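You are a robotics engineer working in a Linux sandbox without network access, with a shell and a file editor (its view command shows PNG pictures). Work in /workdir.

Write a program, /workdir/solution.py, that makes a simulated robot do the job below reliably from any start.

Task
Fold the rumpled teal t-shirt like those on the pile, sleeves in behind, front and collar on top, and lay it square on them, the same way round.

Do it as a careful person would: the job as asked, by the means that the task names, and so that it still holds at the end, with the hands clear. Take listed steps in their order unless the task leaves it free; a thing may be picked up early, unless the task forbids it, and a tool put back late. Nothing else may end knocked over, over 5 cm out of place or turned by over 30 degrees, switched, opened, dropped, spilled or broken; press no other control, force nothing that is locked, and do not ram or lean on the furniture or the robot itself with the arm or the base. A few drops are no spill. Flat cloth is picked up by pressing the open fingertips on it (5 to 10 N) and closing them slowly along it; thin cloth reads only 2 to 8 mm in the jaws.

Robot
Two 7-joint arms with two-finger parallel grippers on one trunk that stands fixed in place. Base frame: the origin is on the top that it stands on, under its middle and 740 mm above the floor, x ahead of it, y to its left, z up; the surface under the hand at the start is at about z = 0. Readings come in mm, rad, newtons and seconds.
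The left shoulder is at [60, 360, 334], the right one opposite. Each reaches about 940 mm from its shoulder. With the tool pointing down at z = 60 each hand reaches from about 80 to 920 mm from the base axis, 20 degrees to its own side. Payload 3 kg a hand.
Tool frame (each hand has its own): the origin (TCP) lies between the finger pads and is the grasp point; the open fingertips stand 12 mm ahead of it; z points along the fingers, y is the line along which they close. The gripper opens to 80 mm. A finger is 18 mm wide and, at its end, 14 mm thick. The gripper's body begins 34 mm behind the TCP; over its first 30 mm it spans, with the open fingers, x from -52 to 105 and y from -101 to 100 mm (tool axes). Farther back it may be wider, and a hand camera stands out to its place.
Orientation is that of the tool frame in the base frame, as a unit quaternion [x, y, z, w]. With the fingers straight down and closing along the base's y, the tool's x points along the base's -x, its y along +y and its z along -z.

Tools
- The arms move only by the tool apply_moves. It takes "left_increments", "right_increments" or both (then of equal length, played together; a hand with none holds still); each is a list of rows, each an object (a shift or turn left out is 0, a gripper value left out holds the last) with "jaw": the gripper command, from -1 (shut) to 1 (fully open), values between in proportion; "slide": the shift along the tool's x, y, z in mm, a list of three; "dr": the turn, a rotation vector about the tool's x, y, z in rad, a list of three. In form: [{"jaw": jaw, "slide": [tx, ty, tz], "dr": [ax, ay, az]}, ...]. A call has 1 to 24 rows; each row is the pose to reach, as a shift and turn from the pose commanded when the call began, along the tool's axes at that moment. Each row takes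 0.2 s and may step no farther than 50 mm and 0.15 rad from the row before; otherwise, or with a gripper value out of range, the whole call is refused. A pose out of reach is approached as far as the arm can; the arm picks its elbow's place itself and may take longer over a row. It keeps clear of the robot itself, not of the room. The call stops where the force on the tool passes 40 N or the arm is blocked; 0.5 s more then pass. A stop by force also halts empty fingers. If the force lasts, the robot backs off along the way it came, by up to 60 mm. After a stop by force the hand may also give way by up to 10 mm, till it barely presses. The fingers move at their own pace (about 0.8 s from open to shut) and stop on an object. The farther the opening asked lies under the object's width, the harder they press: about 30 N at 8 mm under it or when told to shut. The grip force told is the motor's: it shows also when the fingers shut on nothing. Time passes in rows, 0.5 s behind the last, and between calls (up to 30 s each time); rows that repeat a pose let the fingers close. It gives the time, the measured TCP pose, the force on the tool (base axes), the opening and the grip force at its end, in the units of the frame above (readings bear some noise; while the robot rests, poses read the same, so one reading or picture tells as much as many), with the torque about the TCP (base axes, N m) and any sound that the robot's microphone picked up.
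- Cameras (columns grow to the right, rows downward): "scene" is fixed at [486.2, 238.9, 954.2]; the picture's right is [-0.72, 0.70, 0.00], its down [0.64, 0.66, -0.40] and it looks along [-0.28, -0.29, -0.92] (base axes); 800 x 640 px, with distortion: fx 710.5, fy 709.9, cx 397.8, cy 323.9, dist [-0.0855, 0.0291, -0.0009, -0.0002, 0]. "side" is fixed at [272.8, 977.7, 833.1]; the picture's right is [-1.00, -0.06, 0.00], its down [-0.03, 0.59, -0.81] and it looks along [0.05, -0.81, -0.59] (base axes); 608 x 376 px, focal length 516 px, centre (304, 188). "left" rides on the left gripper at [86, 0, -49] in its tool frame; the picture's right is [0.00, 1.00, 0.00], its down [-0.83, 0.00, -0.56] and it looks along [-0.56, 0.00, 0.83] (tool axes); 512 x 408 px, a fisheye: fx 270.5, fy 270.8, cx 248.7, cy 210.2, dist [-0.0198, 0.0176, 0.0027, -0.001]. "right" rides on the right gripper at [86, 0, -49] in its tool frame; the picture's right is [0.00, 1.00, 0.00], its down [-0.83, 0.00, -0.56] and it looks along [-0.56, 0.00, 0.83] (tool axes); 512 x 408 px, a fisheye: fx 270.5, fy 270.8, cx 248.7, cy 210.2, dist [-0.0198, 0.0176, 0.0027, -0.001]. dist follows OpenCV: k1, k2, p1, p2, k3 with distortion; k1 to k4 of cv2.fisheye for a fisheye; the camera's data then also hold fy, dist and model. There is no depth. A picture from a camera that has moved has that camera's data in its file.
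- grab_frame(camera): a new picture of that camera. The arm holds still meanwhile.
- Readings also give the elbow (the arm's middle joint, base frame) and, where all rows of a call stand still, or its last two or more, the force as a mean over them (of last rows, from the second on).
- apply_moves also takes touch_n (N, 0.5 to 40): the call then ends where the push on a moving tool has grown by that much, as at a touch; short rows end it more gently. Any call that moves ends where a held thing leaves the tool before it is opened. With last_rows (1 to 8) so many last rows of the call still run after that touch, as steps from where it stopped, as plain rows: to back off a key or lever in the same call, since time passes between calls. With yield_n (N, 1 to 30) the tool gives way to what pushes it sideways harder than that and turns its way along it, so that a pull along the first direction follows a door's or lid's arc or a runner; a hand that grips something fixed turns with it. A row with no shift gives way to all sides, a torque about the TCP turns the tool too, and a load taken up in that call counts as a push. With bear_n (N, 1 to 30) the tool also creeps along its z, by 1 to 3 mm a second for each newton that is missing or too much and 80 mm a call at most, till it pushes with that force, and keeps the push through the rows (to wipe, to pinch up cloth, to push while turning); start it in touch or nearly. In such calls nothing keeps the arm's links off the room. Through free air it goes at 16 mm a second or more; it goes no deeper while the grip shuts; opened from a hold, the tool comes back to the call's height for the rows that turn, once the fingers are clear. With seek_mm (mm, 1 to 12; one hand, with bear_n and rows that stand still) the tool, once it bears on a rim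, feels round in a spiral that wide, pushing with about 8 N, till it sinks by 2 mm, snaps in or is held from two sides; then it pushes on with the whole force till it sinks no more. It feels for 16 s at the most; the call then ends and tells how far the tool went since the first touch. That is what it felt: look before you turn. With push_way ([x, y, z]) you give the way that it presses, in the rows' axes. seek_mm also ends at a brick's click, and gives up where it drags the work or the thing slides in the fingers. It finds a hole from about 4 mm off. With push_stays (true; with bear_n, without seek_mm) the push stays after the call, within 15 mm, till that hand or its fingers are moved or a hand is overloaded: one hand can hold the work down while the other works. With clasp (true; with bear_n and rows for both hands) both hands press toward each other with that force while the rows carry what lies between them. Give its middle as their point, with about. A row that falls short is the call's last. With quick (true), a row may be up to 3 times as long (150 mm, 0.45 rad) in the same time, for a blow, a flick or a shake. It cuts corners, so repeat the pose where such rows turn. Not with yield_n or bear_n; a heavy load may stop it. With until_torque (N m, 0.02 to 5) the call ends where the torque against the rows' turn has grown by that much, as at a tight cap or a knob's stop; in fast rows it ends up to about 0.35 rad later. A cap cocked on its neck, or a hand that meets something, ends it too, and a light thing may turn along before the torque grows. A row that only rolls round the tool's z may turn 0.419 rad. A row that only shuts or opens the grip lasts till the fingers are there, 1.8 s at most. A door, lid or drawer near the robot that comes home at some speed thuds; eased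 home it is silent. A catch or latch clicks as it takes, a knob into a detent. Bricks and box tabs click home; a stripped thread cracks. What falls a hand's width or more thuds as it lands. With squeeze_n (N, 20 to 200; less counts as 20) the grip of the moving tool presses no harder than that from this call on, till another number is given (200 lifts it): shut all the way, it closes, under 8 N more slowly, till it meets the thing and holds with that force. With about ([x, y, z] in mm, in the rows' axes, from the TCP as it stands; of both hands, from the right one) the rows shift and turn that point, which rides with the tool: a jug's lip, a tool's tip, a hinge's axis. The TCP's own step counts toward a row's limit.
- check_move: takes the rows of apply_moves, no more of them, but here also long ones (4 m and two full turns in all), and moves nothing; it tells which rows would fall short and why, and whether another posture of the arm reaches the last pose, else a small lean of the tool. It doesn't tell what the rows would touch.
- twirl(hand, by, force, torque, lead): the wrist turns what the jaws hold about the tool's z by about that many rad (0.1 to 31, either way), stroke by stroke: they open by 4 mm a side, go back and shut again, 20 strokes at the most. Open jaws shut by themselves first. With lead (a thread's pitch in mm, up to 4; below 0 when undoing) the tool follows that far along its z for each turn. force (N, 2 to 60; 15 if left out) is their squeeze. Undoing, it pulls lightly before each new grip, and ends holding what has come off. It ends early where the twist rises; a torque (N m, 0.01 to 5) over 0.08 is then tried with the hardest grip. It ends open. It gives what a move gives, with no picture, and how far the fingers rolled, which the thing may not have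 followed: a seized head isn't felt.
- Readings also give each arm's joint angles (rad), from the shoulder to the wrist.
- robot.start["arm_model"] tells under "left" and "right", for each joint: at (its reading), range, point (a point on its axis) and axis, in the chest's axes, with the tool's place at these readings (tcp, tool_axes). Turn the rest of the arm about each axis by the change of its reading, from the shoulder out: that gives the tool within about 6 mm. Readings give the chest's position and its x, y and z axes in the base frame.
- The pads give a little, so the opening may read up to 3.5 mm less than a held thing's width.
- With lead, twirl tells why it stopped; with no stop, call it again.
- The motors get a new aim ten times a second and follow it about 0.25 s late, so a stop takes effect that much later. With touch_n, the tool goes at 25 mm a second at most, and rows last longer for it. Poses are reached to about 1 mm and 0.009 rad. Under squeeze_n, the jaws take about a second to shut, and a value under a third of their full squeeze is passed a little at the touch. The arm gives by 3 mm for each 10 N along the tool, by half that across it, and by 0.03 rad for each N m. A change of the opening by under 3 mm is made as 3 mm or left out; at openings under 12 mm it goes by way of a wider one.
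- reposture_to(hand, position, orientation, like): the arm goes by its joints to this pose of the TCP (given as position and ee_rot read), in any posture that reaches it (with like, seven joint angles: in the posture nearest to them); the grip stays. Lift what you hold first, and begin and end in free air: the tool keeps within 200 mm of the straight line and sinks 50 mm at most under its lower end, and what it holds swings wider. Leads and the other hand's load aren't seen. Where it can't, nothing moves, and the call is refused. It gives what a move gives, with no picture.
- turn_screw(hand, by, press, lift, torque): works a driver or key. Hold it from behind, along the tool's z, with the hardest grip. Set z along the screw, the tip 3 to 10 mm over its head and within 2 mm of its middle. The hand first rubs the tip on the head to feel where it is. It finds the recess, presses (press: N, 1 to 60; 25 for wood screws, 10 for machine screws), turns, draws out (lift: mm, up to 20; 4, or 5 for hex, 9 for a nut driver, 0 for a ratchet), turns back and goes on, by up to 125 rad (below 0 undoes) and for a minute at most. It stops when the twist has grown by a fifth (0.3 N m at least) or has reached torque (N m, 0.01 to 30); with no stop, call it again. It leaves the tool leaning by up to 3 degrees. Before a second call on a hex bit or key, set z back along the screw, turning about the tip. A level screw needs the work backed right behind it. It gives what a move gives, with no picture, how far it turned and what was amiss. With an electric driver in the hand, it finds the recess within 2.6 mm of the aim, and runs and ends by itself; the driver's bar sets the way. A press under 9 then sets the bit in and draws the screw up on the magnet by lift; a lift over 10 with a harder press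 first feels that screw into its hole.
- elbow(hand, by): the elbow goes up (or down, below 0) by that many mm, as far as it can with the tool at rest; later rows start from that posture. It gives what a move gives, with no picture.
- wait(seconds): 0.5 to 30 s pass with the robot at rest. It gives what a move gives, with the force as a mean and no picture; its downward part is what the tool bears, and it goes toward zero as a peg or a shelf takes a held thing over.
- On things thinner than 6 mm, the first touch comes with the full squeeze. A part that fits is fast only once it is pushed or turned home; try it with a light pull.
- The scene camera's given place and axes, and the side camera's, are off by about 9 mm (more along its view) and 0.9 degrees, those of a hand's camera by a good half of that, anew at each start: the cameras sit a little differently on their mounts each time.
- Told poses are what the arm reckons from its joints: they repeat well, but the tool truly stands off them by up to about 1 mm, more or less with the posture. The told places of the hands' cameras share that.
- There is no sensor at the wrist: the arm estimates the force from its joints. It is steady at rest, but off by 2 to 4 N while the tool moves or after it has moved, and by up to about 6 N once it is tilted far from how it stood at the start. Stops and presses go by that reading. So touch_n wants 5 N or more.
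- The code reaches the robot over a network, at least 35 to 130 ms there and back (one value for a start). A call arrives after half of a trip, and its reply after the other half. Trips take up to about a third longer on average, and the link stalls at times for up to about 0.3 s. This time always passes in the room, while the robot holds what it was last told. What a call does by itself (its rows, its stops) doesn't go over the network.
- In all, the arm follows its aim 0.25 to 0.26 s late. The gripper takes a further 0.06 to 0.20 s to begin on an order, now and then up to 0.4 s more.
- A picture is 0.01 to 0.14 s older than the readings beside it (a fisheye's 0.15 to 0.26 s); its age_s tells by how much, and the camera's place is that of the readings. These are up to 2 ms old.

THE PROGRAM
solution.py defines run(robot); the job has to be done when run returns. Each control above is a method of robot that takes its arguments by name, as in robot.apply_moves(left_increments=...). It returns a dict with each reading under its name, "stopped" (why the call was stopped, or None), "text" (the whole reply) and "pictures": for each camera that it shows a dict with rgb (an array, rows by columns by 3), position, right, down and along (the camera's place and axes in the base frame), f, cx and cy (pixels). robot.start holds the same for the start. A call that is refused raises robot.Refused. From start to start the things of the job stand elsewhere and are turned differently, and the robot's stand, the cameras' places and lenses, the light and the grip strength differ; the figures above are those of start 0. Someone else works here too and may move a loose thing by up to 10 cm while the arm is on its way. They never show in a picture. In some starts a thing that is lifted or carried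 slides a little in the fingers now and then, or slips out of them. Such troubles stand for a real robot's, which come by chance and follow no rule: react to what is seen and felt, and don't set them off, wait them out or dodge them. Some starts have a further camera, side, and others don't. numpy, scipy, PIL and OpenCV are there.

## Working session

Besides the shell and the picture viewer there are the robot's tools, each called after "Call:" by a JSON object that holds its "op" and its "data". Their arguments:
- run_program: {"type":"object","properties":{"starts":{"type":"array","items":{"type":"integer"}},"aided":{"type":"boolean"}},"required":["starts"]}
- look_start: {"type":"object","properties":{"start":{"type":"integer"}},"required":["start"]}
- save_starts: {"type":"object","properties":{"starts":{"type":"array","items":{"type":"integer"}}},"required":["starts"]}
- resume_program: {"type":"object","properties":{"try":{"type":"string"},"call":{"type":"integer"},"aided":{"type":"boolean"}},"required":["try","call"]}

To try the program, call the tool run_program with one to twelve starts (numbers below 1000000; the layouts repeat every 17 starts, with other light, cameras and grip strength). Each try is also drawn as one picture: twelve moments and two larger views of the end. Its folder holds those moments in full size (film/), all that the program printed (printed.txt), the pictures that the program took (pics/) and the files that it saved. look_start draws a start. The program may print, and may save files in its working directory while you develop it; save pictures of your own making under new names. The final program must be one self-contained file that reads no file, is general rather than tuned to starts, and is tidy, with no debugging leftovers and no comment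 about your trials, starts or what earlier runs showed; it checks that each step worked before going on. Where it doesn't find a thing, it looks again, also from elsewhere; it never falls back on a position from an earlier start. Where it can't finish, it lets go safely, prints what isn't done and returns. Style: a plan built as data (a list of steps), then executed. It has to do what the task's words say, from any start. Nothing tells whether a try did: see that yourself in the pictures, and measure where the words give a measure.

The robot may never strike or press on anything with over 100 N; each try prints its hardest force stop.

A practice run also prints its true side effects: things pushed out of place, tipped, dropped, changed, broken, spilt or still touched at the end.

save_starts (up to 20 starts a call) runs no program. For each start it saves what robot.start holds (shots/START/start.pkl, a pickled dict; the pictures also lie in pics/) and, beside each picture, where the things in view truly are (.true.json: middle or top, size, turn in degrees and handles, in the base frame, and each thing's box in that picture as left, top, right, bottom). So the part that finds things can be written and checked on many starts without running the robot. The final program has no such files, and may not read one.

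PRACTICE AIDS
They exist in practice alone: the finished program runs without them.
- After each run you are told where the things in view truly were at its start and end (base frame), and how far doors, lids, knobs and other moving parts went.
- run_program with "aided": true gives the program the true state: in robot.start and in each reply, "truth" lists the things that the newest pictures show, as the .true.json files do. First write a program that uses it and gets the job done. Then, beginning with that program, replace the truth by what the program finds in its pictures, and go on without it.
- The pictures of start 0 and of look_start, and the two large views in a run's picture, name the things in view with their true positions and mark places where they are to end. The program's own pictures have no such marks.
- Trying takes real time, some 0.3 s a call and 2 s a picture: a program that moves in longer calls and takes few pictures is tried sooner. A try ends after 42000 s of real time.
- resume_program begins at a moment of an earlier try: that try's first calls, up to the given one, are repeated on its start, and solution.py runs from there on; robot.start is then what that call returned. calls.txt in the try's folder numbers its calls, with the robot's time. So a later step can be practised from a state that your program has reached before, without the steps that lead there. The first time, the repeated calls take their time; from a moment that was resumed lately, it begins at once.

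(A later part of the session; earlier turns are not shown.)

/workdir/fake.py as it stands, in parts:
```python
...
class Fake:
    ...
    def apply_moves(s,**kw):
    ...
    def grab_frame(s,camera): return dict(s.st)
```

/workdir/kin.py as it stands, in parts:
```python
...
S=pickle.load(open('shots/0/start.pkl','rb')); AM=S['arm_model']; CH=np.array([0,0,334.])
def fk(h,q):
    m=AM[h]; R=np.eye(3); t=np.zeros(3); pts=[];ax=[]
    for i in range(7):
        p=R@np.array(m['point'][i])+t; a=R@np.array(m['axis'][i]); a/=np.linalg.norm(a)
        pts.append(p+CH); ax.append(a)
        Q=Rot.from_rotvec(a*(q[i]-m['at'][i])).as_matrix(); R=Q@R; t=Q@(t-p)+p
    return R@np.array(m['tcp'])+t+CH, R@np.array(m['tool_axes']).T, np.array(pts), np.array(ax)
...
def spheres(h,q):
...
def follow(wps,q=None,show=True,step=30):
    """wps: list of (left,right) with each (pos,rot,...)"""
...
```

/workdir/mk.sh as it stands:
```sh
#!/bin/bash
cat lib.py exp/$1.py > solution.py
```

View /workdir/tmp/a.png

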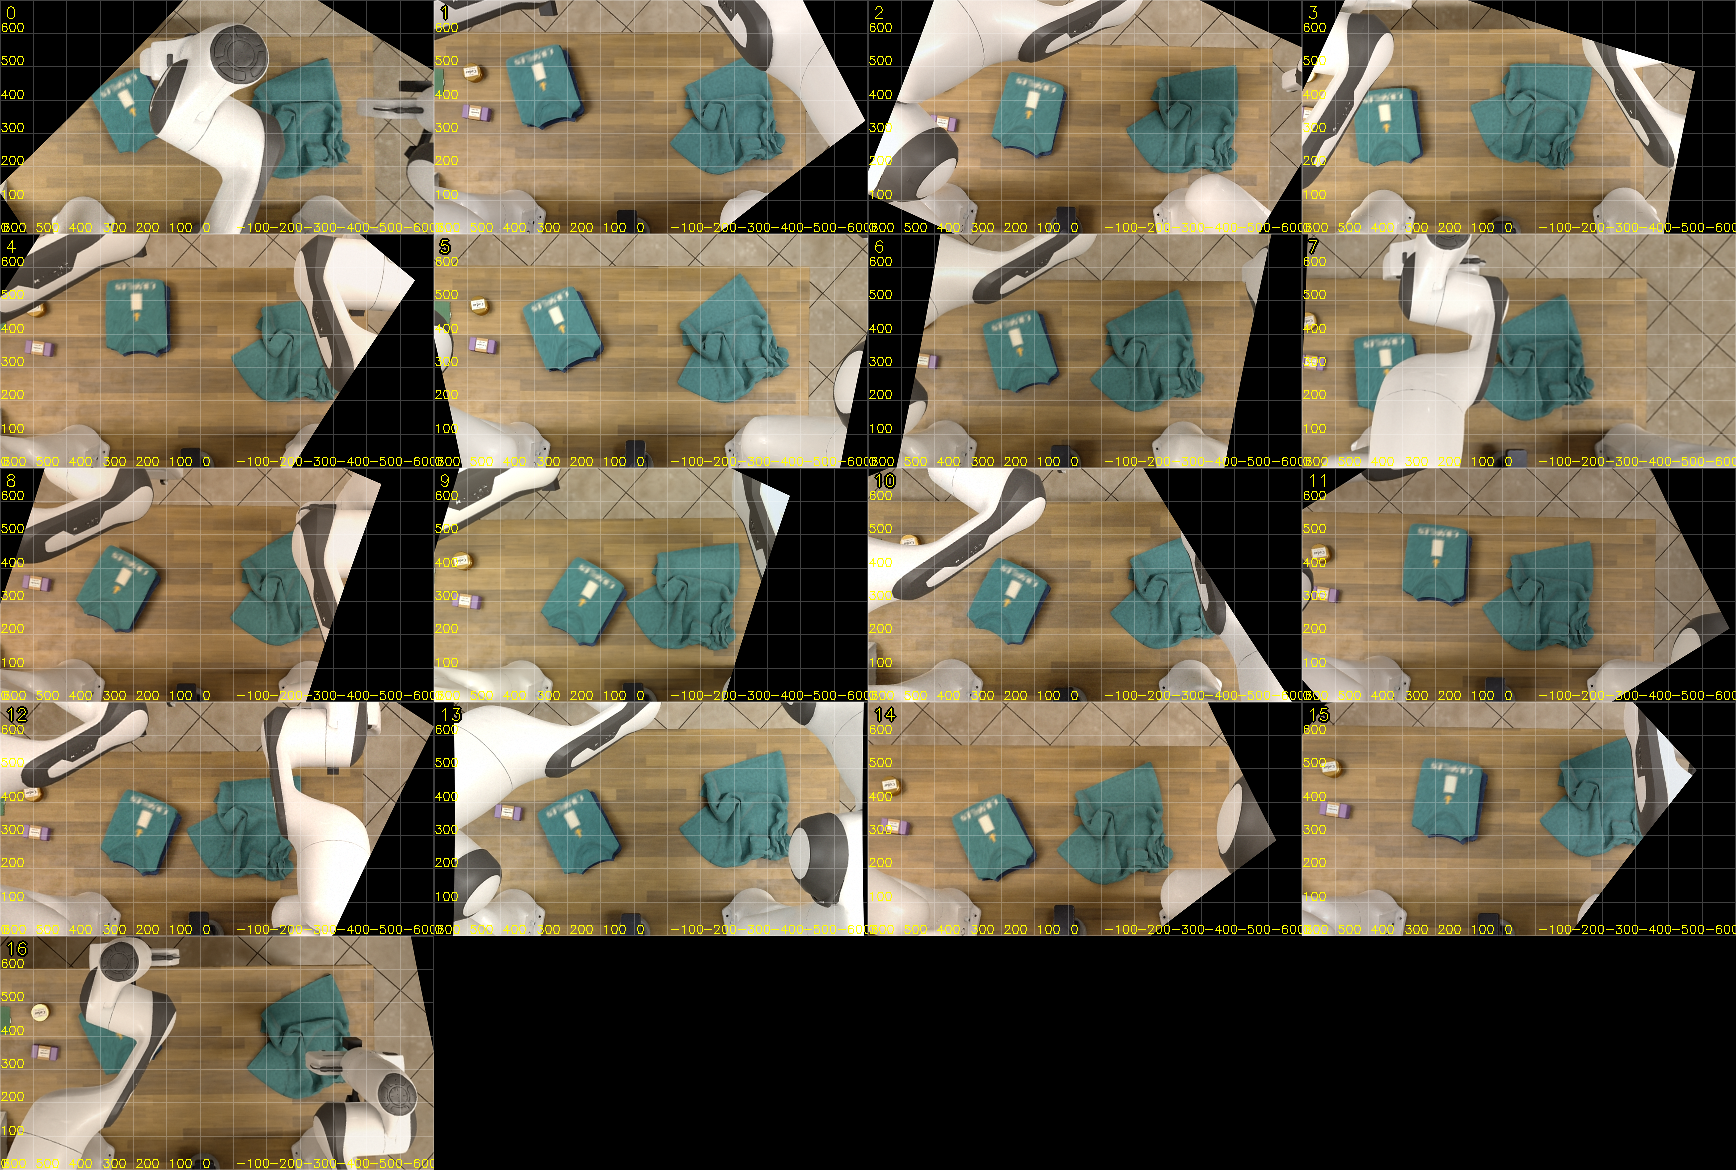

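```bash
cd /workdir && cp lib.py lib_old.py && cat > lib.py <<'E'
import numpy as np, cv2, time
from scipy.spatial.transform import Rotation as Rot
HANDS=('left','right')
SHOULDER=dict(left=np.array([60,360,334.]),right=np.array([60,-360,334.]))
def P(xy,z): return np.array([xy[0],xy[1],z],float)
def V(*a): return np.array(a,float)
def unit(v): v=np.array(v,float)[:2]; return v/np.linalg.norm(v)
def perp(v): return np.array([-v[1],v[0]])
def way(deg): return np.array([np.cos(np.radians(deg)),np.sin(np.radians(deg))])
def angle(v): return np.degrees(np.arctan2(v[1],v[0]))
def J(mm): return mm/40-1
def hand(yaw,lean=(0,0)):
    return Rot.from_rotvec(np.radians([-lean[1],lean[0],0]))*Rot.from_euler('z',yaw,degrees=True)*Rot.from_quat([0,1,0,0])
def wrist_span(h,p,z):
    d=p-SHOULDER[h]; a=z@d
    return np.hypot(a-207,np.sqrt(np.maximum(d@d-a*a,0))-88)
def reachable(h,p,R):
    z=R.as_matrix()[:,2]; sp=wrist_span(h,p,z)
    if 236<=sp<=698: return R
    d=p-SHOULDER[h]; axis=np.cross(z,d); axis/=np.linalg.norm(axis)
    ang=np.radians(np.arange(0,60,0.5))*(1 if sp>698 else -1)
    Z=Rot.from_rotvec(ang[:,None]*axis).apply(z); S=wrist_span(h,p,Z)
    bad=np.maximum(np.maximum(236-S,S-698),0)
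    return Rot.from_rotvec(ang[bad.argmin()]*axis)*R
def lift_clear(p,R,floor):
    low=R.apply([[x,y,-34] for x in (-30,30) for y in (-100,100)]+[[105,0,-34]])[:,2].min()
    return P(p,max(p[2],floor+5-low))
def pair(c,z,phi,w,spread=0,back=0,jaw=None):
    """hands w apart about c, facing phi; spread: tops apart (deg); back: tops toward the pair's rear (deg)"""
    f=way(phi); n=perp(f); bk=np.broadcast_to(back,2); sp=np.broadcast_to(spread,2)
    return {h:(P(V(*c[:2])+s*n*w/2,z),hand(phi-90*s,s*n*sp[i]-f*bk[i]),jaw) for i,(h,s) in enumerate((('left',1),('right',-1)))}
def pair_at(A,B,z,spread=0,back=0,jaw=None,extra=0):
    return pair((A+B)/2,z,angle(A-B)-90,np.linalg.norm(A-B)+extra,spread,back,jaw)
class Fail(Exception): pass
class Rig:
    def __init__(s,robot):
        s.r=robot; s.st=dict(robot.start); s.t0=time.time(); s.f=open('log.txt','w')
        s.jaw={h:(1.0 if s.st[h+'_opening']>70 else (-1.0 if s.st[h+'_opening']<12 else s.st[h+'_opening']/40-1)) for h in HANDS}
    def say(s,*a): print(*a,file=s.f,flush=True)
    def pos(s,h): return np.array(s.st[h+'_position'],float)
    def rot(s,h): return Rot.from_quat(s.st[h+'_ee_rot'])
    def log(s,tag):
        t=f"[{s.st['t']:.1f} r{time.time()-s.t0:.0f}] {tag}"
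        for h in HANDS: t+=f" | {h[0]} {np.round(s.pos(h)).astype(int).tolist()} F{np.round(s.st[h+'_ft_force'],1).tolist()} o{s.st[h+'_opening']:.1f}"
        s.say(t,'| q',np.round(s.st['left_joint angles'],1).tolist(),np.round(s.st['right_joint angles'],1).tolist())
    def rows(s,h,poses):
        p0,R0=s.pos(h),s.rot(h)
        return [dict(slide=R0.inv().apply(p-p0).tolist(),dr=(R0.inv()*R).as_rotvec().tolist(),jaw=float(j)) for p,R,j in poses]
    def play(s,tracks,**kw):
        n=len(next(iter(tracks.values())))
        if n>24:
            s.play({h:t[:24] for h,t in tracks.items()},**kw); k=3 if kw.get('quick') else 1
            off=max(max(np.linalg.norm(t[24][0]-s.pos(h))/49/k,(s.rot(h).inv()*t[24][1]).magnitude()/0.148/k) for h,t in tracks.items())
            return s.play({h:t[23 if off>1 else 24:] for h,t in tracks.items()},**kw)
        o=s.r.apply_moves(**{h+'_increments':s.rows(h,t) for h,t in tracks.items()},**kw); s.st.update(o)
        for h,t in tracks.items(): s.jaw[h]=t[-1][2]
        odd=[l for l in o['text'].split('\n') if not l.startswith(('t:','left_','right_','chest','left joints','right joints'))]
        if odd: s.say('  NOTE',' / '.join(odd)[:400])
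        miss=max(np.linalg.norm(s.pos(h)-t[-1][0]) for h,t in tracks.items())
        if miss>12: s.log('  MISS %d'%miss)
        if o['stopped'] or miss>30: raise Fail()
        return o
    def go(s,*wps,step=42,hold=0,**kw):
        """wps: dicts hand -> (pos, rot, jaw), None keeps"""
        H=[h for h in HANDS if any(h in w for w in wps)]
        cur={h:(s.pos(h),s.rot(h),s.jaw[h]) for h in H}; tr={h:[] for h in H}; turn=0.3 if kw.get('quick') else 0.14
        last={h:cur[h][:2] for h in H}
        for wp in wps:
            nx={}
            for h in H:
                w=list(wp.get(h,()))+[None]*3; c=cur[h]
                nx[h]=(c[0] if w[0] is None else np.array(w[0],float),c[1] if w[1] is None else w[1],c[2] if w[2] is None else w[2])
            def at(h,t):
                c,d=cur[h],nx[h]; p=c[0]+(d[0]-c[0])*t
                R=reachable(h,p,c[1]*Rot.from_rotvec((c[1].inv()*d[1]).as_rotvec()*t))
                return lift_clear(p,R,s.floor),R
            ts=np.linspace(0,1,13); cost=np.zeros(12)
            for h in H:
                ps=[last[h]]+[at(h,t) for t in ts[1:]]
                cost=np.maximum(cost,[max(np.linalg.norm(b[0]-a[0])/step,(a[1].inv()*b[1]).magnitude()/turn) for a,b in zip(ps,ps[1:])])
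            cum=np.r_[0,np.cumsum(cost+1e-6)]; n=max(1,int(np.ceil(cum[-1]-0.01)))
            for t in np.interp(np.arange(1,n+1)/n*cum[-1],cum,ts):
                for h in H:
                    p,R=at(h,t); rv=(last[h][1].inv()*R).as_rotvec(); m=np.linalg.norm(rv)
                    if m>turn*1.04: R=last[h][1]*Rot.from_rotvec(rv/m*turn*1.04)
                    tr[h].append((p,R,nx[h][2])); last[h]=(p,R)
            cur=nx
        for h in tr: tr[h]+=[tr[h][-1]]*hold
        return s.play(tr,**kw)
    floor=0
    def pic(s,c='scene'):
        o=s.r.grab_frame(camera=c)
        if 'truth' in o: s.st['truth']=o['truth']
        return o['pictures'][c]
    def thing(s,name='teal t-shirt'):
        T=s.st['truth']; T=T['things'] if isinstance(T,dict) else T
        return next((t for t in T if t['name']==name),None)
    def shots(s,tag,cams=('side',)):
        for c in cams:
            try:
                s.pic(c); t=s.thing()
                if t: s.shirt=t
            except Exception as e: pass
        s.log(tag); t=getattr(s,'shirt',None)
        if t: s.say('   own',t['own_corners'],'neck',t['neck'],'open',t['lies_open'],'top',t['top_z'])
def shifted(wp,d=(0,0),dz=0,jaw=None):
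    return {h:(p+P(d[h] if isinstance(d,dict) else d,dz),R,j if jaw is None else jaw) for h,(p,R,j) in wp.items()}
def here(g,H=HANDS): return {h:(g.pos(h),g.rot(h),g.jaw[h]) for h in H}
def pinch(g,wp,op,slide=(0,0),inward=(0,0),via=(),force=7,tries=3):
    """wp: poses a few mm over touch; slide: TCP shift per mm of half closing"""
    for k in range(tries):
        g.go(*via,shifted(wp,dz=55,jaw=J(op)),shifted(wp,dz=12,jaw=J(op)),shifted(wp,jaw=J(op))); via=(); g.log('over')
        now=here(g,wp); sl=P(slide,0); ops=list(np.linspace(op,13,4)[1:])+[0,0,0]
        tr={h:[(p,R,J(op))]*5+[(p+sl*(op-max(o,4))/2+R.apply([0.4*(i%2*2-1),0,0]),R,J(o)) for i,o in enumerate(ops)] for h,(p,R,_) in now.items()}
        g.play(tr,bear_n=force); g.log('shut')
        for _ in range(2):
            if max(g.st[h+'_opening'] for h in wp)>14: g.play({h:[(p,R,-1)] for h,(p,R,_) in here(g,wp).items()}); g.log('shut more')
        wp={h:w for h,w in shifted(wp,V(*inward)*8).items() if g.st[h+'_opening']<0.8}
        if not wp: return
        op=max(op,40); force=9; g.go(shifted(here(g,wp),dz=25,jaw=J(op)))
    raise Fail()
def let_go(g,op=44,d=(0,0),up=60):
    n=here(g); g.go(shifted(n,(0.3,0),jaw=J(op)),shifted(n,(0,0.3),jaw=J(op)),shifted(n,(0,0),jaw=J(op)),shifted(n,V(*d)*0.6,4,J(op)),shifted(n,d,12,J(op)),shifted(n,d,up,J(op)))
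def look(g,x,y0,y1,tag,via=()):
    a=pair([0,0],0,0,1,-10)
    g.go(*via,dict(left=([x,y0,300],a['left'][1],1),right=([max(x,400),y1,300],a['right'][1],1)),step=90,quick=True,hold=1)
    g.shots(tag,('scene','right','left'))
EDGE=[590,600,560,610,600,600,560,565,590,545,600,555,550,620,570,620,610]
RIGHT=[-520,-515,-610,-420,-505,-530,-490,-430,-510,-485,-520,-455,-495,-615,-470,-490,-520]
PILE=[(388,212,28),(433,261,16),(338,114,-14),(322,339,5),(449,172,0),(402,224,23),(337,130,16),(280,350,5),(342,222,-29),(303,164,-32),(305,182,-27),(402,186,-6),(307,198,-23),(297,157,26),(272,221,26),(388,137,-9),(416,243,26)]
def ident(T):
    x,y=T['centre'][:2]
    C=[(337,-287),(334,-299),(315,-378),(341,-99),(336,-301),(357,-290),(316,-267),(296,-102),(337,-299),(300,-157),(316,-314),(294,-145),(309,-135),(341,-336),(297,-153),(386,-312),(370,-323)]
    return int(np.argmin([np.hypot(x-a,y-b) for a,b in C]))
def box_gap(p,c,d,half=(114.5,94.5)):
    q=np.abs(np.stack([(p-c)@d,(p-c)@perp(d)],-1))-half
    return np.linalg.norm(np.maximum(q,0),axis=-1)+np.minimum(q.max(-1),0)
E
cat > exp/e4.py <<'E'
def run(robot):
    g=Rig(robot); T=g.thing(); c=np.array(T['own_corners'])[:,:2]; k=ident(T); E=min(EDGE[k],600); YR=RIGHT[k]
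    pc=V(*PILE[k][:2]); pphi=PILE[k][2]; pd=way(pphi)
    #        true corner, edge pinch (opening, inset), stack pinch (opening, inset, tilt, slide)
    var={0:(1,(40,12),(50,22,0,0)),1:(0,(30,7),(50,15,6,1)),2:(1,(30,12),(40,32,0,0)),3:(0,(40,2),(60,20,6,1)),6:(1,(30,7),(50,22,0,0)),7:(0,(40,12),(50,15,6,1)),
         9:(1,(40,2),(40,32,0,0)),11:(0,(30,12),(60,20,6,1)),12:(1,(30,18),(40,15,4,0)),13:(1,(30,7),(50,15,6,1)),14:(0,(30,18),(40,15,4,0)),16:(1,(40,12),(60,35,0,0))}
    true_corner,(op,ins),(sop,sins,stilt,sslide)=var[k]; g.say('start',k,var[k])
    edge=pc[1]-114.5*abs(pd[1])-94.5*pd[0]-8
    ang=np.arctan2(*(c[0]-c[1])[::-1])-np.arctan2(264,-41)
    Rm=np.array([[np.cos(ang),-np.sin(ang)],[np.sin(ang),np.cos(ang)]])
    f=lambda p: c[1]+Rm@(np.array(p,float)-[494,-257])
    try:
        # 1 hem pass
        pl,pr=f([459,-2] if true_corner else [504-ins,-38]),f([494.7-ins,-243]); phi=angle(f([505,-25])-c[1])-90
        a0=pair([0,0],0,phi,1,3); wp=dict(left=(P(pl,19),a0['left'][1],None),right=(P(pr,19),a0['right'][1],None))
        g.go(shifted(wp,dict(left=(0,30),right=(0,-30)),240,J(op)),step=90,quick=True,hold=1); g.shots('above',('left','right'))
        pinch(g,wp,op,inward=-way(phi))
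        m=(pl+pr)/2; w=np.linalg.norm(pl-pr)
        g.go(pair(m-[30,0],120,phi,w,6)); g.shots('lifted',('scene','left','right'))
        got=np.linalg.norm(V(*g.shirt['own_corners'][0])-g.pos('left'))<32
        w=272 if got else (w if true_corner else w+10); g.say('true corner',got)
        yn=min(edge-25,90); xr=E-22; cx=xr-w/2; yh=max(yn-415,-440,YR+25)
        g.go(pair([cx,(m[1]+yn)/2-30],450,45,w,15),pair([cx,yn+30],440,90,w,15)); g.shots('hang')
        g.go(pair([cx,(yn+30+yh)/2],235,90,w,15,(-10,0)),pair([cx,yh],26,90,w,12,(-20 if yh<-370 else -10,-10))); g.shots('laid')
        let_go(g,44,(0,-15),100)
        look(g,E-150,yn+20,yh-30,'flat',[pair([cx+20,yh+130],250,45,w+60,10)])
        # 2 flip by the far fold line
        N=V(*g.shirt['neck'][:2]); C=V(*g.shirt['own_corners'][1][:2]); a=unit(N-C); a=unit(N-(C+perp(a)*150)); n=-perp(a); L=(N-C)@a+10; N=N+a*10
        A=N-a*45+n*90; B=N-a*390+n*94; ww=np.linalg.norm(A-B); mm=(A+B)/2; ph=angle(A-B)-90; g.say('frame',N,a,L)
        pinch(g,pair_at(A,B,19,-4),36,inward=-n)
        xh=min(E-258,345); xn=max(E-340,205); a2=unit([xn-xh,340]); n2=-perp(a2)
        for yA in np.arange(0,-260,-5.):
            A2=V(xn,yA); top=A2+a2*45+n2*np.linspace(-10,230,13)[:,None]-a2*np.interp(np.linspace(-10,230,13),[-10,50,140,240],[12,0,0,25])[:,None]
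            gap=box_gap(top,pc,pd).min()
            if gap>=95 or (gap>=25 and yA-385*a2[1]<YR+20): break
        B2=A2-a2*ww; m2=(A2+B2)/2; p2=angle(a2)-90; g.say('strip',A2,B2,gap); out=m2+n2*((E-10-m2[0])/n2[0]-30)
        g.go(pair(mm-n*70,170,ph,ww+4,-4),pair(mm-n*140,360,ph,ww+4,-4),pair(out,345,p2,ww+4,-4),step=38,hold=1); g.shots('up')
        g.go(pair(out-n2*15,240,p2,ww+4,-4),pair(m2+n2*75,85,p2,ww+4,-4),pair(m2+n2*14,22,p2,ww+4,-6,(12,0)),step=30); g.shots('lowered')
        let_go(g,50,-n2*6)
        look(g,E-170,yA+80,B2[1]-50,'flipped')
        # 3 far side over
        o=np.array(g.shirt['own_corners'])[:,:2]; N=A2+a2*45+n2*94; a,n=a2,n2
        cuff=unit(-a*95-n*35); cn=perp(cuff); S=o[3]+cuff*35-cn*ins; H=o[0]+a*22-n*ins
        while S[0]>EDGE[k]-22: S-=n*3
        while H[0]>EDGE[k]-18: H-=n*3
        r=pair([0,0],0,p2,1,-4); wp=dict(left=(P(S,19),r['left'][1],None),right=(P(H,19),r['right'][1],None))
        pinch(g,wp,op,inward=-n)
        rad={h:(p[:2]-N)@n-94 for h,(p,_,_) in wp.items()}; g.say('radii',rad)
        def arc(t,hz):
            q=pair([0,0],0,p2,1,-4,-22*t)
            return {h:(P(wp[h][0][:2]-n*(rad[h]*2-8)*(1-np.cos(np.pi*t))/2,18+hz+(rad[h]*0.75)*np.sin(np.pi*t)),q[h][1],None) for h in wp}
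        g.go(*[arc(t,16*t**0.5) for t in (0.2,0.35,0.5,0.65,0.8,1.0)],step=30); g.shots('over2')
        let_go(g,44,-n*15)
        look(g,E-200,yA+80,B2[1]-50,'strip')
        # 4 collar half over
        N=V(*g.shirt['neck'][:2])+a*10; N=N+n*((A2-N)@n+94); hp=angle(a); W=140
        m4=N-a*(10+ins); near=box_gap(m4+a*100+n*V(-90,0,90)[:,None],pc,pd).min()<0
        pinch(g,pair(m4,21,hp,W,14,3 if near else -2),op,inward=-a,via=[pair([420,-120],260,45,330,12),pair(m4,150,hp,220,14)])
        R4=208-ins; F=m4-a*R4
        drag=np.clip((-270-(F-a*R4)[1])/a[1],0,R4+gap-25+10); g.say('drag',drag); F2=F+a*drag
        ws=[pair(m4+a*min(drag,30)*0.3,90,hp,W+2,14)]
        up=lambda t,r=1: pair(F2+a*R4*np.cos(np.radians(t))*r,25+(R4-8)*np.sin(np.radians(t))*r,hp,W+2,14,-np.interp(t,[90,180],[0,15]))
        ws+=[up(t) for t in (60,85)]
        g.go(*ws,step=34); g.shots('raised')
        g.go(up(110,0.92),up(135,0.92),up(160,0.95),pair(F2-a*(R4-10),36,hp,W+2,14,-15),step=30); g.shots('folded')
        let_go(g,44,-a*20,110)
        O=F2-a*208
        look(g,E-200,F2[1]+120,O[1]-130,'packet',[pair(O+[20,30],230,50,280,12)])
        # 5 carry by the open end
        o=np.array(g.shirt['own_corners'])[:,:2]; Nn=V(*g.shirt['neck'][:2]); ue=min(((o[:2]-F2)@a).mean(),(Nn-F2)@a); g.say('ends',(o[:2]-F2)@a,(Nn-F2)@a)
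        m5=F2+a*(ue+sins)
        pinch(g,pair(m5,24,hp,W,14,-stilt),sop,slide=a*sslide,inward=a,via=[pair(m5+[20,30],220,50,280,12),pair(m5,150,hp,200,14)],force=8)
        crest=(Nn-F2)@a-ue; Lp=-ue-sins-(sop/2 if sslide else 0)
        g.go(pair(m5+a*60,130,hp,W+2,14),pair(m5+a*150,300,hp,W+2,14),pair([450,pc[1]-120],310,(hp+pphi)/2,W+2,14),pair(pc+pd*125,300,pphi,W+2,12),step=34,hold=1); g.shots('carry',('side','scene','left','right'))
        g.floor=66; end=pc+pd*(105-Lp+12)
        g.go(pair(pc+pd*120,42+Lp-5,pphi,W+2,12),pair(pc+pd*40,42+Lp*0.8,pphi,W+2,12),pair(end+pd*30,115,pphi,W+2,12),pair(end,78,pphi,W+2,12),step=25); g.shots('placed',('side','scene'))
        let_go(g,50,(0,0),70); g.floor=0
        g.go(pair(pc+pd*60,220,pphi,200,10))
        look(g,max(pc[0],380),pc[1]+170,pc[1]-230,'end'); g.shots('end2')
        g.say(g.shirt)
    except Fail:
        g.shots('FAILED',('left','right','scene','side'))
E
./mk.sh e4; cat > t4.py <<'E'
from fake import *; import solution as so, os
os.chdir('/workdir')
for k in ([int(a) for a in sys.argv[1:]] or (0,1,2,3,6,7,9,11,12,13,14,16)):
    f=Fake(k); f.grab_frame=lambda camera: dict(f.st,pictures={camera:None})
    T=[t for t in f.st['truth'] if t['name']=='teal t-shirt'][0]
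    old=so.Rig.shots; mem={}
    def shots(s,tag,cams=()):
        L,R=s.pos('left'),s.pos('right'); t=lambda p:[p[0],p[1],0]; mem[tag]=(L,R); a=so.unit(L-R); n=-so.perp(a)
        if tag=='lifted': T['own_corners'][0]=list(L+[0,0,-10 if k%2==0 else -80])
        if tag=='laid': T['neck']=[R[0]-137,R[1]+400,0]; T['own_corners'][1]=t(R+[13,-12,0])
        if tag=='lowered': T['own_corners'][3]=t(L[:2]-a*15+n*315); T['own_corners'][0]=t(R[:2]-a*40+n*232); T['neck']=t(L[:2]+a*35+n*80)
        if tag=='folded': m=(L+R)[:2]/2; T['neck']=t(m+n*15); T['own_corners'][0]=T['own_corners'][1]=t(m+n*20)
        s.shirt=T; s.log(tag)
    so.Rig.shots=shots
    so.run(f); print(k,round(f.st['t']),f.n,f.worst); so.Rig.shots=old
    os.system(f"grep -h 'strip \\[\\|drag\\|FAIL' log.txt | cut -c1-150 | tr '\\n' ' '; echo; cp log.txt tmp/log{k}.txt")
E
python3 t4.py
```

```text
strip [250. -90.] [ 330.89213511 -425.40641389] 96.46299140089377 drag 159.16845120638806 
strip [260. -30.] [ 340.89213511 -365.40641389] 98.11868782502816 drag 102.44813102028216 
strip [ 220. -180.] [ 300.89213511 -515.40641389] 99.00695032582159 drag 251.74893148554705 
strip [260.   0.] [ 340.89213511 -335.40641389] 173.45437861296858 drag 76.58797092722922 
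strip [ 220. -100.] [ 300.89213511 -435.40641389] 52.36222738390816 drag 174.45517123740578 
strip [225.   0.] [ 305.89213511 -335.40641389] 185.02261049121137 drag 66.5879709272292 
strip [205. -95.] [ 285.89213511 -430.40641389] 42.69638146962271 drag 174.31181122189693 
strip [215. -65.] [ 295.89213511 -400.40641389] 76.46968706701472 drag 133.45165112884393 
strip [ 210. -105.] [ 290.89213511 -440.40641389] 95.38751889805077 drag 168.59853125291465 
strip [ 260. -110.] [ 340.89213511 -445.40641389] 95.6837491088412 drag 184.74189126842344 
0 88 33 [(20, [0.0, 0.0, -66.0, 181.0, 29.0], [[267.0, -60.0, 21.0], [404.0, -27.0, 21.0]]), (21, [0.0, 0.0, -64.0, 282.0, 28.0], [[267.0, -60.0, 21.0], [404.0, -27.0, 21.0]]), (22, [0.0, 0.0, -54.0, 223.0, 52.0], [[271.0, -80.0, 212.0], [409.0, -46.0, 212.0]]), (23, [0.0, 0.0, -41.0, 297.0, 35.0], [[319.0, -277.0, 36.0], [457.0, -244.0, 36.0]]), (24, [0.0, 0.0, -40.0, 296.0, 35.0], [[323.0, -296.0, 146.0], [461.0, -263.0, 146.0]]), (26, [0.0, 0.0, -37.0, 171.0, 32.0], [[311.0, -241.0, 24.0], [447.0, -208.0, 24.0]]), (27, [0.0, 0.0, -37.0, 295.0, 31.0], [[311.0, -241.0, 24.0], [448.0, -208.0, 24.0]]), (28, [0.0, 0.0, -35.0, 180.0, 58.0], [[454.0, 303.0, 301.0], [529.0, 187.0, 301.0]])]
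1 88 33 [(20, [0.0, 0.0, -62.0, 175.0, 29.0], [[276.0, 5.0, 21.0], [412.0, 38.0, 21.0]]), (21, [0.0, 0.0, -61.0, 230.0, 28.0], [[276.0, 5.0, 21.0], [413.0, 38.0, 21.0]]), (22, [0.0, 0.0, -48.0, 223.0, 52.0], [[294.0, -74.0, 217.0], [432.0, -41.0, 217.0]]), (23, [0.0, 0.0, -24.0, 320.0, 35.0], [[343.0, -277.0, 36.0], [481.0, -244.0, 36.0]]), (24, [0.0, 0.0, -24.0, 320.0, 35.0], [[348.0, -296.0, 146.0], [486.0, -263.0, 146.0]]), (26, [0.0, 0.0, -38.0, 174.0, 31.0], [[337.0, -248.0, 24.0], [473.0, -215.0, 24.0]]), (27, [0.0, 0.0, -38.0, 319.0, 31.0], [[331.0, -225.0, 24.0], [468.0, -192.0, 24.0]]), (28, [0.0, 0.0, -34.0, 171.0, 58.0], [[492.0, 310.0, 303.0], [555.0, 192.0, 303.0]])]
2 89 33 [(6, [0.0, 0.0, 10.0, 286.0, 17.0], [[266.0, -440.0, 26.0], [538.0, -440.0, 26.0]]), (20, [0.0, 0.0, -67.0, 205.0, 29.0], [[237.0, -150.0, 21.0], [374.0, -117.0, 21.0]]), (21, [0.0, 0.0, -67.0, 256.0, 28.0], [[237.0, -150.0, 21.0], [374.0, -117.0, 21.0]]), (22, [0.0, 0.0, -59.0, 203.0, 52.0], [[219.0, -80.0, 212.0], [357.0, -46.0, 212.0]]), (23, [0.0, 0.0, -54.0, 247.0, 35.0], [[267.0, -277.0, 36.0], [405.0, -244.0, 36.0]]), (24, [0.0, 0.0, -53.0, 246.0, 35.0], [[272.0, -296.0, 146.0], [410.0, -263.0, 146.0]]), (25, [0.0, 0.0, 3.0, 158.0, 172.0], [[360.0, 41.0, 300.0], [400.0, -412.0, 300.0]]), (26, [0.0, 0.0, -49.0, 163.0, 32.0], [[257.0, -231.0, 24.0], [393.0, -198.0, 24.0]]), (27, [0.0, 0.0, -49.0, 244.0, 31.0], [[257.0, -231.0, 24.0], [393.0, -198.0, 24.0]]), (28, [0.0, 0.0, -48.0, 246.0, 58.0], [[457.0, 126.0, 303.0], [457.0, -3.0, 303.0]])]
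3 88 33 [(20, [0.0, 0.0, -58.0, 176.0, 29.0], [[275.0, 40.0, 21.0], [411.0, 72.0, 21.0]]), (21, [0.0, 0.0, -57.0, 200.0, 28.0], [[275.0, 40.0, 21.0], [412.0, 73.0, 21.0]]), (22, [0.0, 0.0, -40.0, 194.0, 52.0], [[300.0, -69.0, 222.0], [438.0, -36.0, 222.0]]), (23, [0.0, 0.0, -19.0, 320.0, 35.0], [[350.0, -277.0, 36.0], [488.0, -244.0, 36.0]]), (24, [0.0, 0.0, -11.0, 327.0, 35.0], [[355.0, -296.0, 146.0], [493.0, -263.0, 146.0]]), (26, [0.0, 0.0, -32.0, 175.0, 31.0], [[343.0, -243.0, 24.0], [479.0, -210.0, 24.0]]), (27, [0.0, 0.0, -32.0, 326.0, 31.0], [[336.0, -216.0, 24.0], [473.0, -183.0, 24.0]]), (28, [0.0, 0.0, -29.0, 137.0, 58.0], [[413.0, 329.0, 306.0], [484.0, 221.0, 306.0]])]
6 87 32 [(6, [0.0, 0.0, 10.0, 276.0, 17.0], [[266.0, -440.0, 26.0], [538.0, -440.0, 26.0]]), (20, [0.0, 0.0, -65.0, 183.0, 29.0], [[236.0, -65.0, 21.0], [372.0, -32.0, 21.0]]), (21, [0.0, 0.0, -65.0, 279.0, 28.0], [[236.0, -65.0, 21.0], [373.0, -32.0, 21.0]]), (22, [0.0, 0.0, -59.0, 202.0, 52.0], [[237.0, -74.0, 217.0], [375.0, -41.0, 217.0]]), (23, [0.0, 0.0, -50.0, 265.0, 35.0], [[286.0, -277.0, 36.0], [424.0, -244.0, 36.0]]), (24, [0.0, 0.0, -49.0, 265.0, 35.0], [[291.0, -296.0, 146.0], [429.0, -263.0, 146.0]]), (25, [0.0, 0.0, 9.0, 158.0, 172.0], [[360.0, 45.0, 300.0], [400.0, -407.0, 300.0]]), (26, [0.0, 0.0, -43.0, 166.0, 32.0], [[279.0, -241.0, 24.0], [415.0, -208.0, 24.0]]), (27, [0.0, 0.0, -42.0, 263.0, 31.0], [[278.0, -241.0, 24.0], [415.0, -208.0, 24.0]]), (28, [0.0, 0.0, -42.0, 205.0, 58.0], [[438.0, 233.0, 300.0], [477.0, 96.0, 300.0]])]
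7 89 33 [(6, [0.0, 0.0, 12.0, 222.0, 35.0], [[328.0, -325.0, 26.0], [543.0, -325.0, 26.0]]), (7, [0.0, 0.0, 12.0, 364.0, 35.0], [[328.0, -340.0, 126.0], [543.0, -340.0, 126.0]]), (20, [0.0, 0.0, -15.0, 176.0, 29.0], [[242.0, 30.0, 21.0], [379.0, 63.0, 21.0]]), (21, [0.0, 0.0, -12.0, 191.0, 28.0], [[242.0, 30.0, 21.0], [379.0, 63.0, 21.0]]), (22, [0.0, 0.0, -27.0, 185.0, 52.0], [[268.0, -80.0, 212.0], [406.0, -46.0, 212.0]]), (23, [0.0, 0.0, -67.0, 293.0, 35.0], [[315.0, -277.0, 36.0], [453.0, -244.0, 36.0]]), (24, [0.0, 0.0, -66.0, 293.0, 35.0], [[320.0, -296.0, 146.0], [458.0, -263.0, 146.0]]), (25, [0.0, 0.0, 1.0, 158.0, 172.0], [[365.0, 41.0, 300.0], [400.0, -412.0, 300.0]]), (26, [0.0, 0.0, -57.0, 170.0, 31.0], [[309.0, -248.0, 24.0], [445.0, -215.0, 24.0]]), (27, [0.0, 0.0, -56.0, 292.0, 31.0], [[304.0, -225.0, 24.0], [440.0, -192.0, 24.0]]), (28, [0.0, 0.0, -51.0, 139.0, 58.0], [[394.0, 317.0, 307.0], [480.0, 218.0, 307.0]])]
9 88 33 [(20, [0.0, 0.0, -67.0, 182.0, 29.0], [[220.0, -55.0, 21.0], [356.0, -23.0, 21.0]]), (21, [0.0, 0.0, -66.0, 264.0, 28.0], [[220.0, -55.0, 21.0], [357.0, -22.0, 21.0]]), (22, [0.0, 0.0, -61.0, 189.0, 52.0], [[222.0, -69.0, 222.0], [360.0, -36.0, 222.0]]), (23, [0.0, 0.0, -48.0, 252.0, 35.0], [[273.0, -277.0, 36.0], [411.0, -244.0, 36.0]]), (24, [0.0, 0.0, -48.0, 251.0, 35.0], [[277.0, -296.0, 146.0], [415.0, -263.0, 146.0]]), (25, [0.0, 0.0, 8.0, 158.0, 172.0], [[345.0, 50.0, 300.0], [400.0, -402.0, 300.0]]), (26, [0.0, 0.0, -46.0, 163.0, 32.0], [[262.0, -231.0, 24.0], [399.0, -198.0, 24.0]]), (27, [0.0, 0.0, -46.0, 250.0, 31.0], [[262.0, -231.0, 24.0], [399.0, -198.0, 24.0]]), (28, [0.0, 0.0, -45.0, 224.0, 58.0], [[430.0, 133.0, 304.0], [425.0, 15.0, 304.0]])]
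11 87 33 [(20, [0.0, 0.0, -67.0, 177.0, 29.0], [[232.0, -35.0, 21.0], [369.0, -2.0, 21.0]]), (21, [0.0, 0.0, -66.0, 250.0, 28.0], [[232.0, -35.0, 21.0], [369.0, -2.0, 21.0]]), (22, [0.0, 0.0, -60.0, 211.0, 52.0], [[242.0, -80.0, 212.0], [380.0, -46.0, 212.0]]), (23, [0.0, 0.0, -46.0, 269.0, 35.0], [[290.0, -277.0, 36.0], [428.0, -244.0, 36.0]]), (24, [0.0, 0.0, -46.0, 268.0, 35.0], [[294.0, -296.0, 146.0], [433.0, -263.0, 146.0]]), (25, [0.0, 0.0, 11.0, 158.0, 172.0], [[355.0, 41.0, 300.0], [400.0, -412.0, 300.0]]), (26, [0.0, 0.0, -55.0, 167.0, 31.0], [[283.0, -243.0, 24.0], [419.0, -210.0, 24.0]]), (27, [0.0, 0.0, -55.0, 267.0, 31.0], [[276.0, -216.0, 24.0], [412.0, -183.0, 24.0]]), (28, [0.0, 0.0, -50.0, 210.0, 58.0], [[514.0, 225.0, 301.0], [517.0, 90.0, 301.0]])]
12 88 33 [(6, [0.0, 0.0, 3.0, 224.0, 17.0], [[256.0, -382.0, 26.0], [528.0, -382.0, 26.0]]), (7, [0.0, 0.0, 2.0, 348.0, 17.0], [[256.0, -397.0, 126.0], [528.0, -397.0, 126.0]]), (20, [0.0, 0.0, -66.0, 184.0, 29.0], [[229.0, -81.0, 21.0], [365.0, -48.0, 21.0]]), (21, [0.0, 0.0, -65.0, 286.0, 28.0], [[228.0, -81.0, 21.0], [365.0, -48.0, 21.0]]), (22, [0.0, 0.0, -57.0, 215.0, 52.0], [[229.0, -86.0, 206.0], [367.0, -53.0, 206.0]]), (23, [0.0, 0.0, -44.0, 255.0, 35.0], [[275.0, -277.0, 36.0], [413.0, -244.0, 36.0]]), (24, [0.0, 0.0, -43.0, 254.0, 35.0], [[280.0, -296.0, 146.0], [418.0, -263.0, 146.0]]), (25, [0.0, 0.0, 11.0, 159.0, 172.0], [[350.0, 35.0, 300.0], [400.0, -417.0, 300.0]]), (26, [0.0, 0.0, -52.0, 165.0, 32.0], [[269.0, -248.0, 24.0], [405.0, -215.0, 24.0]]), (27, [0.0, 0.0, -52.0, 253.0, 31.0], [[269.0, -248.0, 24.0], [406.0, -215.0, 24.0]]), (28, [0.0, 0.0, -47.0, 203.0, 58.0], [[433.0, 184.0, 304.0], [432.0, 61.0, 304.0]])]
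13 87 32 [(20, [0.0, 0.0, -67.0, 184.0, 29.0], [[276.0, -75.0, 21.0], [412.0, -42.0, 21.0]]), (21, [0.0, 0.0, -65.0, 299.0, 28.0], [[276.0, -75.0, 21.0], [413.0, -42.0, 21.0]]), (22, [0.0, 0.0, -55.0, 219.0, 52.0], [[275.0, -74.0, 217.0], [413.0, -41.0, 217.0]]), (23, [0.0, 0.0, -44.0, 302.0, 35.0], [[324.0, -277.0, 36.0], [462.0, -244.0, 36.0]]), (24, [0.0, 0.0, -44.0, 301.0, 35.0], [[329.0, -296.0, 146.0], [467.0, -263.0, 146.0]]), (26, [0.0, 0.0, -48.0, 171.0, 31.0], [[318.0, -248.0, 24.0], [454.0, -215.0, 24.0]]), (27, [0.0, 0.0, -48.0, 300.0, 31.0], [[312.0, -225.0, 24.0], [449.0, -192.0, 24.0]]), (28, [0.0, 0.0, -43.0, 149.0, 58.0], [[378.0, 276.0, 300.0], [440.0, 148.0, 300.0]])]
14 88 33 [(20, [0.0, 0.0, -63.0, 176.0, 29.0], [[249.0, -26.0, 21.0], [385.0, 7.0, 21.0]]), (21, [0.0, 0.0, -61.0, 243.0, 28.0], [[248.0, -26.0, 21.0], [385.0, 7.0, 21.0]]), (22, [0.0, 0.0, -50.0, 228.0, 52.0], [[262.0, -86.0, 206.0], [400.0, -53.0, 206.0]]), (23, [0.0, 0.0, -30.0, 287.0, 35.0], [[308.0, -277.0, 36.0], [446.0, -244.0, 36.0]]), (24, [0.0, 0.0, -30.0, 286.0, 35.0], [[313.0, -296.0, 146.0], [451.0, -263.0, 146.0]]), (26, [0.0, 0.0, -43.0, 170.0, 32.0], [[302.0, -248.0, 24.0], [438.0, -215.0, 24.0]]), (27, [0.0, 0.0, -43.0, 285.0, 31.0], [[302.0, -248.0, 24.0], [439.0, -215.0, 24.0]]), (28, [0.0, 0.0, -38.0, 120.0, 58.0], [[358.0, 310.0, 301.0], [430.0, 192.0, 301.0]])]strip [230. -50.] [ 310.89213511 -385.40641389] 97.16616824280827 drag 112.02157108231751 
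strip [260. -60.] [ 340.89213511 -395.40641389] 96.04017611299146 drag 128.30829111333512 

16 88 33 [(20, [0.0, 0.0, -64.0, 177.0, 29.0], [[277.0, -30.0, 21.0], [414.0, 3.0, 21.0]]), (21, [0.0, 0.0, -63.0, 260.0, 28.0], [[277.0, -30.0, 21.0], [414.0, 3.0, 21.0]]), (22, [0.0, 0.0, -52.0, 232.0, 52.0], [[288.0, -80.0, 212.0], [426.0, -46.0, 212.0]]), (23, [0.0, 0.0, -34.0, 313.0, 35.0], [[336.0, -277.0, 36.0], [474.0, -244.0, 36.0]]), (24, [0.0, 0.0, -34.0, 313.0, 35.0], [[341.0, -296.0, 146.0], [479.0, -263.0, 146.0]]), (26, [0.0, 0.0, -36.0, 173.0, 32.0], [[325.0, -228.0, 24.0], [461.0, -195.0, 24.0]]), (27, [0.0, 0.0, -36.0, 312.0, 31.0], [[325.0, -228.0, 24.0], [462.0, -195.0, 24.0]]), (28, [0.0, 0.0, -33.0, 177.0, 58.0], [[481.0, 332.0, 301.0], [553.0, 214.0, 301.0]])]
```

```bash
cd /workdir && cat > tmp/p.py <<'E'
import sys; sys.path.insert(0,'.')
from kin import *; import solution as so
def T(w): return (w['left'],w['right'])
for c in ([335,-45],[380,-240]):
  for phi in (103,90,75,60):
    for sp in (14,22):
        q,r=follow([T(so.pair([420,-120],260,0,400,0)),T(so.pair([420,-120],260,45,330,12)),T(so.pair(c,150,phi,220,sp)),T(so.pair(c,21,phi,140,sp))],show=False)
        s={h:spheres(h,q[h]) for h in q}
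        print(c,phi,sp,np.round(gap(s['left'],s['right'])),np.round(q['left'],1),np.round(q['right'],1),fk('left',q['left'])[2][3].round(),fk('right',q['right'])[2][3].round())
E
python3 tmp/p.py; grep -h -B1 -A3 "NOTE" runs/004_start3/printed.txt | cut -c1-330 | tail -8
```

```text
[335, -45] 103 14 [-67.   2.   2.] [ 1.2  0.5 -0.1  2.4 -0.8  0.3  2.1] [ 0.6  0.5  0.1  2.3  0.1  0.6 -2.7] [146. 165. 581.] [ 239. -226.  572.]
[335, -45] 103 22 [-4.  2.  2.] [ 1.7  0.5 -0.5  2.4 -0.6  0.2  2.1] [ 0.6  0.5  0.1  2.2  0.1  0.8 -2.8] [ 75. 138. 573.] [ 251. -224.  562.]
[335, -45] 90 14 [-62.   2.   2.] [ 1.   0.4 -0.   2.5 -1.1  0.2  2.1] [ 0.6  0.5  0.1  2.3  0.2  0.5 -2.6] [167. 180. 585.] [ 239. -234.  577.]
[335, -45] 90 22 [47.  2.  2.] [-1.2 -0.6  2.4  2.6 -0.1  0.   1.5] [ 0.5  0.5  0.1  2.3  0.3  0.7 -2.7] [ 22. 127. 560.] [ 250. -235.  568.]
[335, -45] 75 14 [-53.   2.   2.] [ 0.5  0.5  0.4  2.5 -1.5  0.3  2.1] [ 0.5  0.5  0.1  2.4  0.3  0.5 -2.5] [228. 225. 580.] [ 236. -243.  583.]
[335, -45] 75 22 [67.  2.  2.] [-1.2 -0.6  2.4  2.7 -0.3 -0.2  1.3] [ 0.5  0.5  0.1  2.3  0.4  0.6 -2.6] [ 34. 126. 560.] [ 246. -246.  577.]
[335, -45] 60 14 [-22.   2.   2.] [ 0.2  0.6  0.7  2.5 -1.7  0.4  1.9] [ 0.5  0.4  0.2  2.5  0.4  0.4 -2.4] [272. 272. 567.] [ 232. -250.  589.]
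[335, -45] 60 22 [84.  4.  4.] [-1.3 -0.6  2.4  2.7 -0.3 -0.4  1.1] [ 0.5  0.4  0.2  2.4  0.6  0.5 -2.5] [ 57. 122. 558.] [ 240. -254.  585.]
[380, -240] 103 14 [-47.   2.   2.] [ 0.9  0.9  0.3  1.7 -0.8  0.7  2. ] [ 0.3  0.4 -0.   2.5  0.1  0.5 -3.1] [213. 113. 483.] [ 247. -295.  594.]
[380, -240] 103 22 [13.  2.  2.] [ 1.1  0.8  0.1  1.7 -0.8  0.7  2. ] [ 0.3  0.4 -0.   2.4  0.1  0.7 -3.1] [177.  96. 487.] [ 258. -293.  585.]
[380, -240] 90 14 [-43.   2.   2.] [ 0.9  0.8  0.3  1.8 -0.8  0.6  1.8] [ 0.3  0.4 -0.   2.5  0.2  0.5 -3. ] [218. 124. 496.] [ 248. -302.  595.]
[380, -240] 90 22 [9. 2. 2.] [ 0.9  0.8  0.4  1.8 -1.1  0.7  2. ] [ 0.3  0.4 -0.   2.4  0.2  0.7 -3. ] [215. 122. 495.] [ 259. -302.  587.]
[380, -240] 75 14 [-22.   2.   2.] [ 0.9  0.8  0.3  1.9 -0.9  0.5  1.6] [ 0.3  0.4 -0.   2.5  0.3  0.5 -2.9] [222. 136. 508.] [ 247. -311.  597.]
[380, -240] 75 22 [14.  2.  2.] [ 0.8  0.8  0.3  1.9 -1.2  0.5  1.9] [ 0.2  0.4 -0.   2.4  0.3  0.7 -2.9] [222. 136. 508.] [ 257. -313.  590.]
[380, -240] 60 14 [10.  2.  2.] [ 0.8  0.7  0.3  2.  -0.9  0.4  1.3] [ 0.2  0.4 -0.   2.6  0.4  0.4 -2.8] [223. 144. 518.] [ 244. -318.  601.]
[380, -240] 60 22 [28.  2.  2.] [ 0.8  0.7  0.3  2.  -1.3  0.4  1.7] [ 0.2  0.4 -0.   2.5  0.5  0.6 -2.9] [224. 145. 517.] [ 253. -322.  595.]
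   own [[436.0, -356.0, 2.0], [548.0, -285.0, 14.0], [422.0, -12.0, 1.0], [487.0, -9.0, 7.0]] neck [501.0, 58.0, 17.0] open 0.45 top 38.0
  NOTE left hand out of reach, approached as far as the arm can: row 5 (row 5: the arm would meet the other arm; short by 12.0 mm and 0.052 rad) / right hand out of reach, approached as far as the arm can: row 5 (row 5: the arm would meet the other arm; short by 10.0 mm and 0.052 rad) / stops so far: 1 / stopped in row 5 (left h
  MISS 123 [-2.122, -0.71, 2.813, 1.583, 0.379, 0.981, -2.361] [-0.328, -0.157, 0.92, 2.878, 0.271, 0.269, 0.082]
[57.4 r1597] FAILED | l [550.0, -116.0, 131.0] F[-0.2, 0.9, 1.7] o40.0 | r [386.0, -183.0, 130.0] F[1.3, -0.4, 0.3] o40.0 [-2.1, -0.7, 2.8, 1.6, 0.4, 1.0, -2.4] [-0.3, -0.2, 0.9, 2.9, 0.3, 0.3, 0.1]
   own [[436.0, -356.0, 2.0], [548.0, -285.0, 14.0], [422.0, -12.0, 1.0], [487.0, -9.0, 7.0]] neck [501.0, 58.0, 17.0] open 0.45 top 38.0
```

```bash
cd /workdir && cat > exp/k1.py <<'E'
def run(robot):
    g=Rig(robot); k=ident(g.thing()); pc=V(*PILE[k][:2]); pphi=PILE[k][2]; pd=way(pphi)
    W,sp,hp={0:(160,(14,14),100),1:(160,(6,20),100),2:(160,(20,20),100),3:(160,(0,20),100),7:(160,(10,20),92),9:(145,(20,20),92),14:(160,(6,14),92),12:(145,(6,20),92)}[k]
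    a=way(hp); Z=55; m4=V(335,-45); g.say(k,W,sp,hp); ok=[]
    def leg(tag,*w,**kw):
        try: g.go(*w,**kw); ok.append(tag)
        except Fail: ok.append('X'+tag)
        g.log(tag); g.say('    elbows',g.st['left_elbow'],g.st['right_elbow'])
    r=pair([0,0],0,0,1,-10); park=dict(left=([400,40,300],r['left'][1],1),right=([400,-480,300],r['right'][1],1))
    leg('park',park,step=90,quick=True)
    leg('via',pair([420,-120],260,45,330,12),pair(m4,150+Z,hp,230,sp))
    leg('p4',pair(m4,21+Z,hp,W,sp))
    leg('up',pair(m4-a*30,220+Z,hp,W,sp))
    leg('fold',pair(m4-a*230,36+Z,hp,W,sp,-10))
    leg('p5',pair(m4-a*200,24+Z,hp,W,sp))
    leg('carry',pair(m4-a*60,300,hp,W,sp),pair([450,pc[1]-120],310,(hp+pphi)/2,W,14),pair(pc+pd*125,300,pphi,W,10))
    g.floor=66; end=pc-pd*65
    leg('lay',pair(pc+pd*120,225,pphi,W,10),pair(pc+pd*40,190,pphi,W,10),pair(end+pd*30,115,pphi,W,10),pair(end,78,pphi,W,10))
    g.say('rot',{h:np.round(g.rot(h).apply([0,0,1]),2) for h in HANDS}); g.shots('end',('side','scene'))
    print(' '.join(ok))
E
./mk.sh k1
```

```text
(no output)
```

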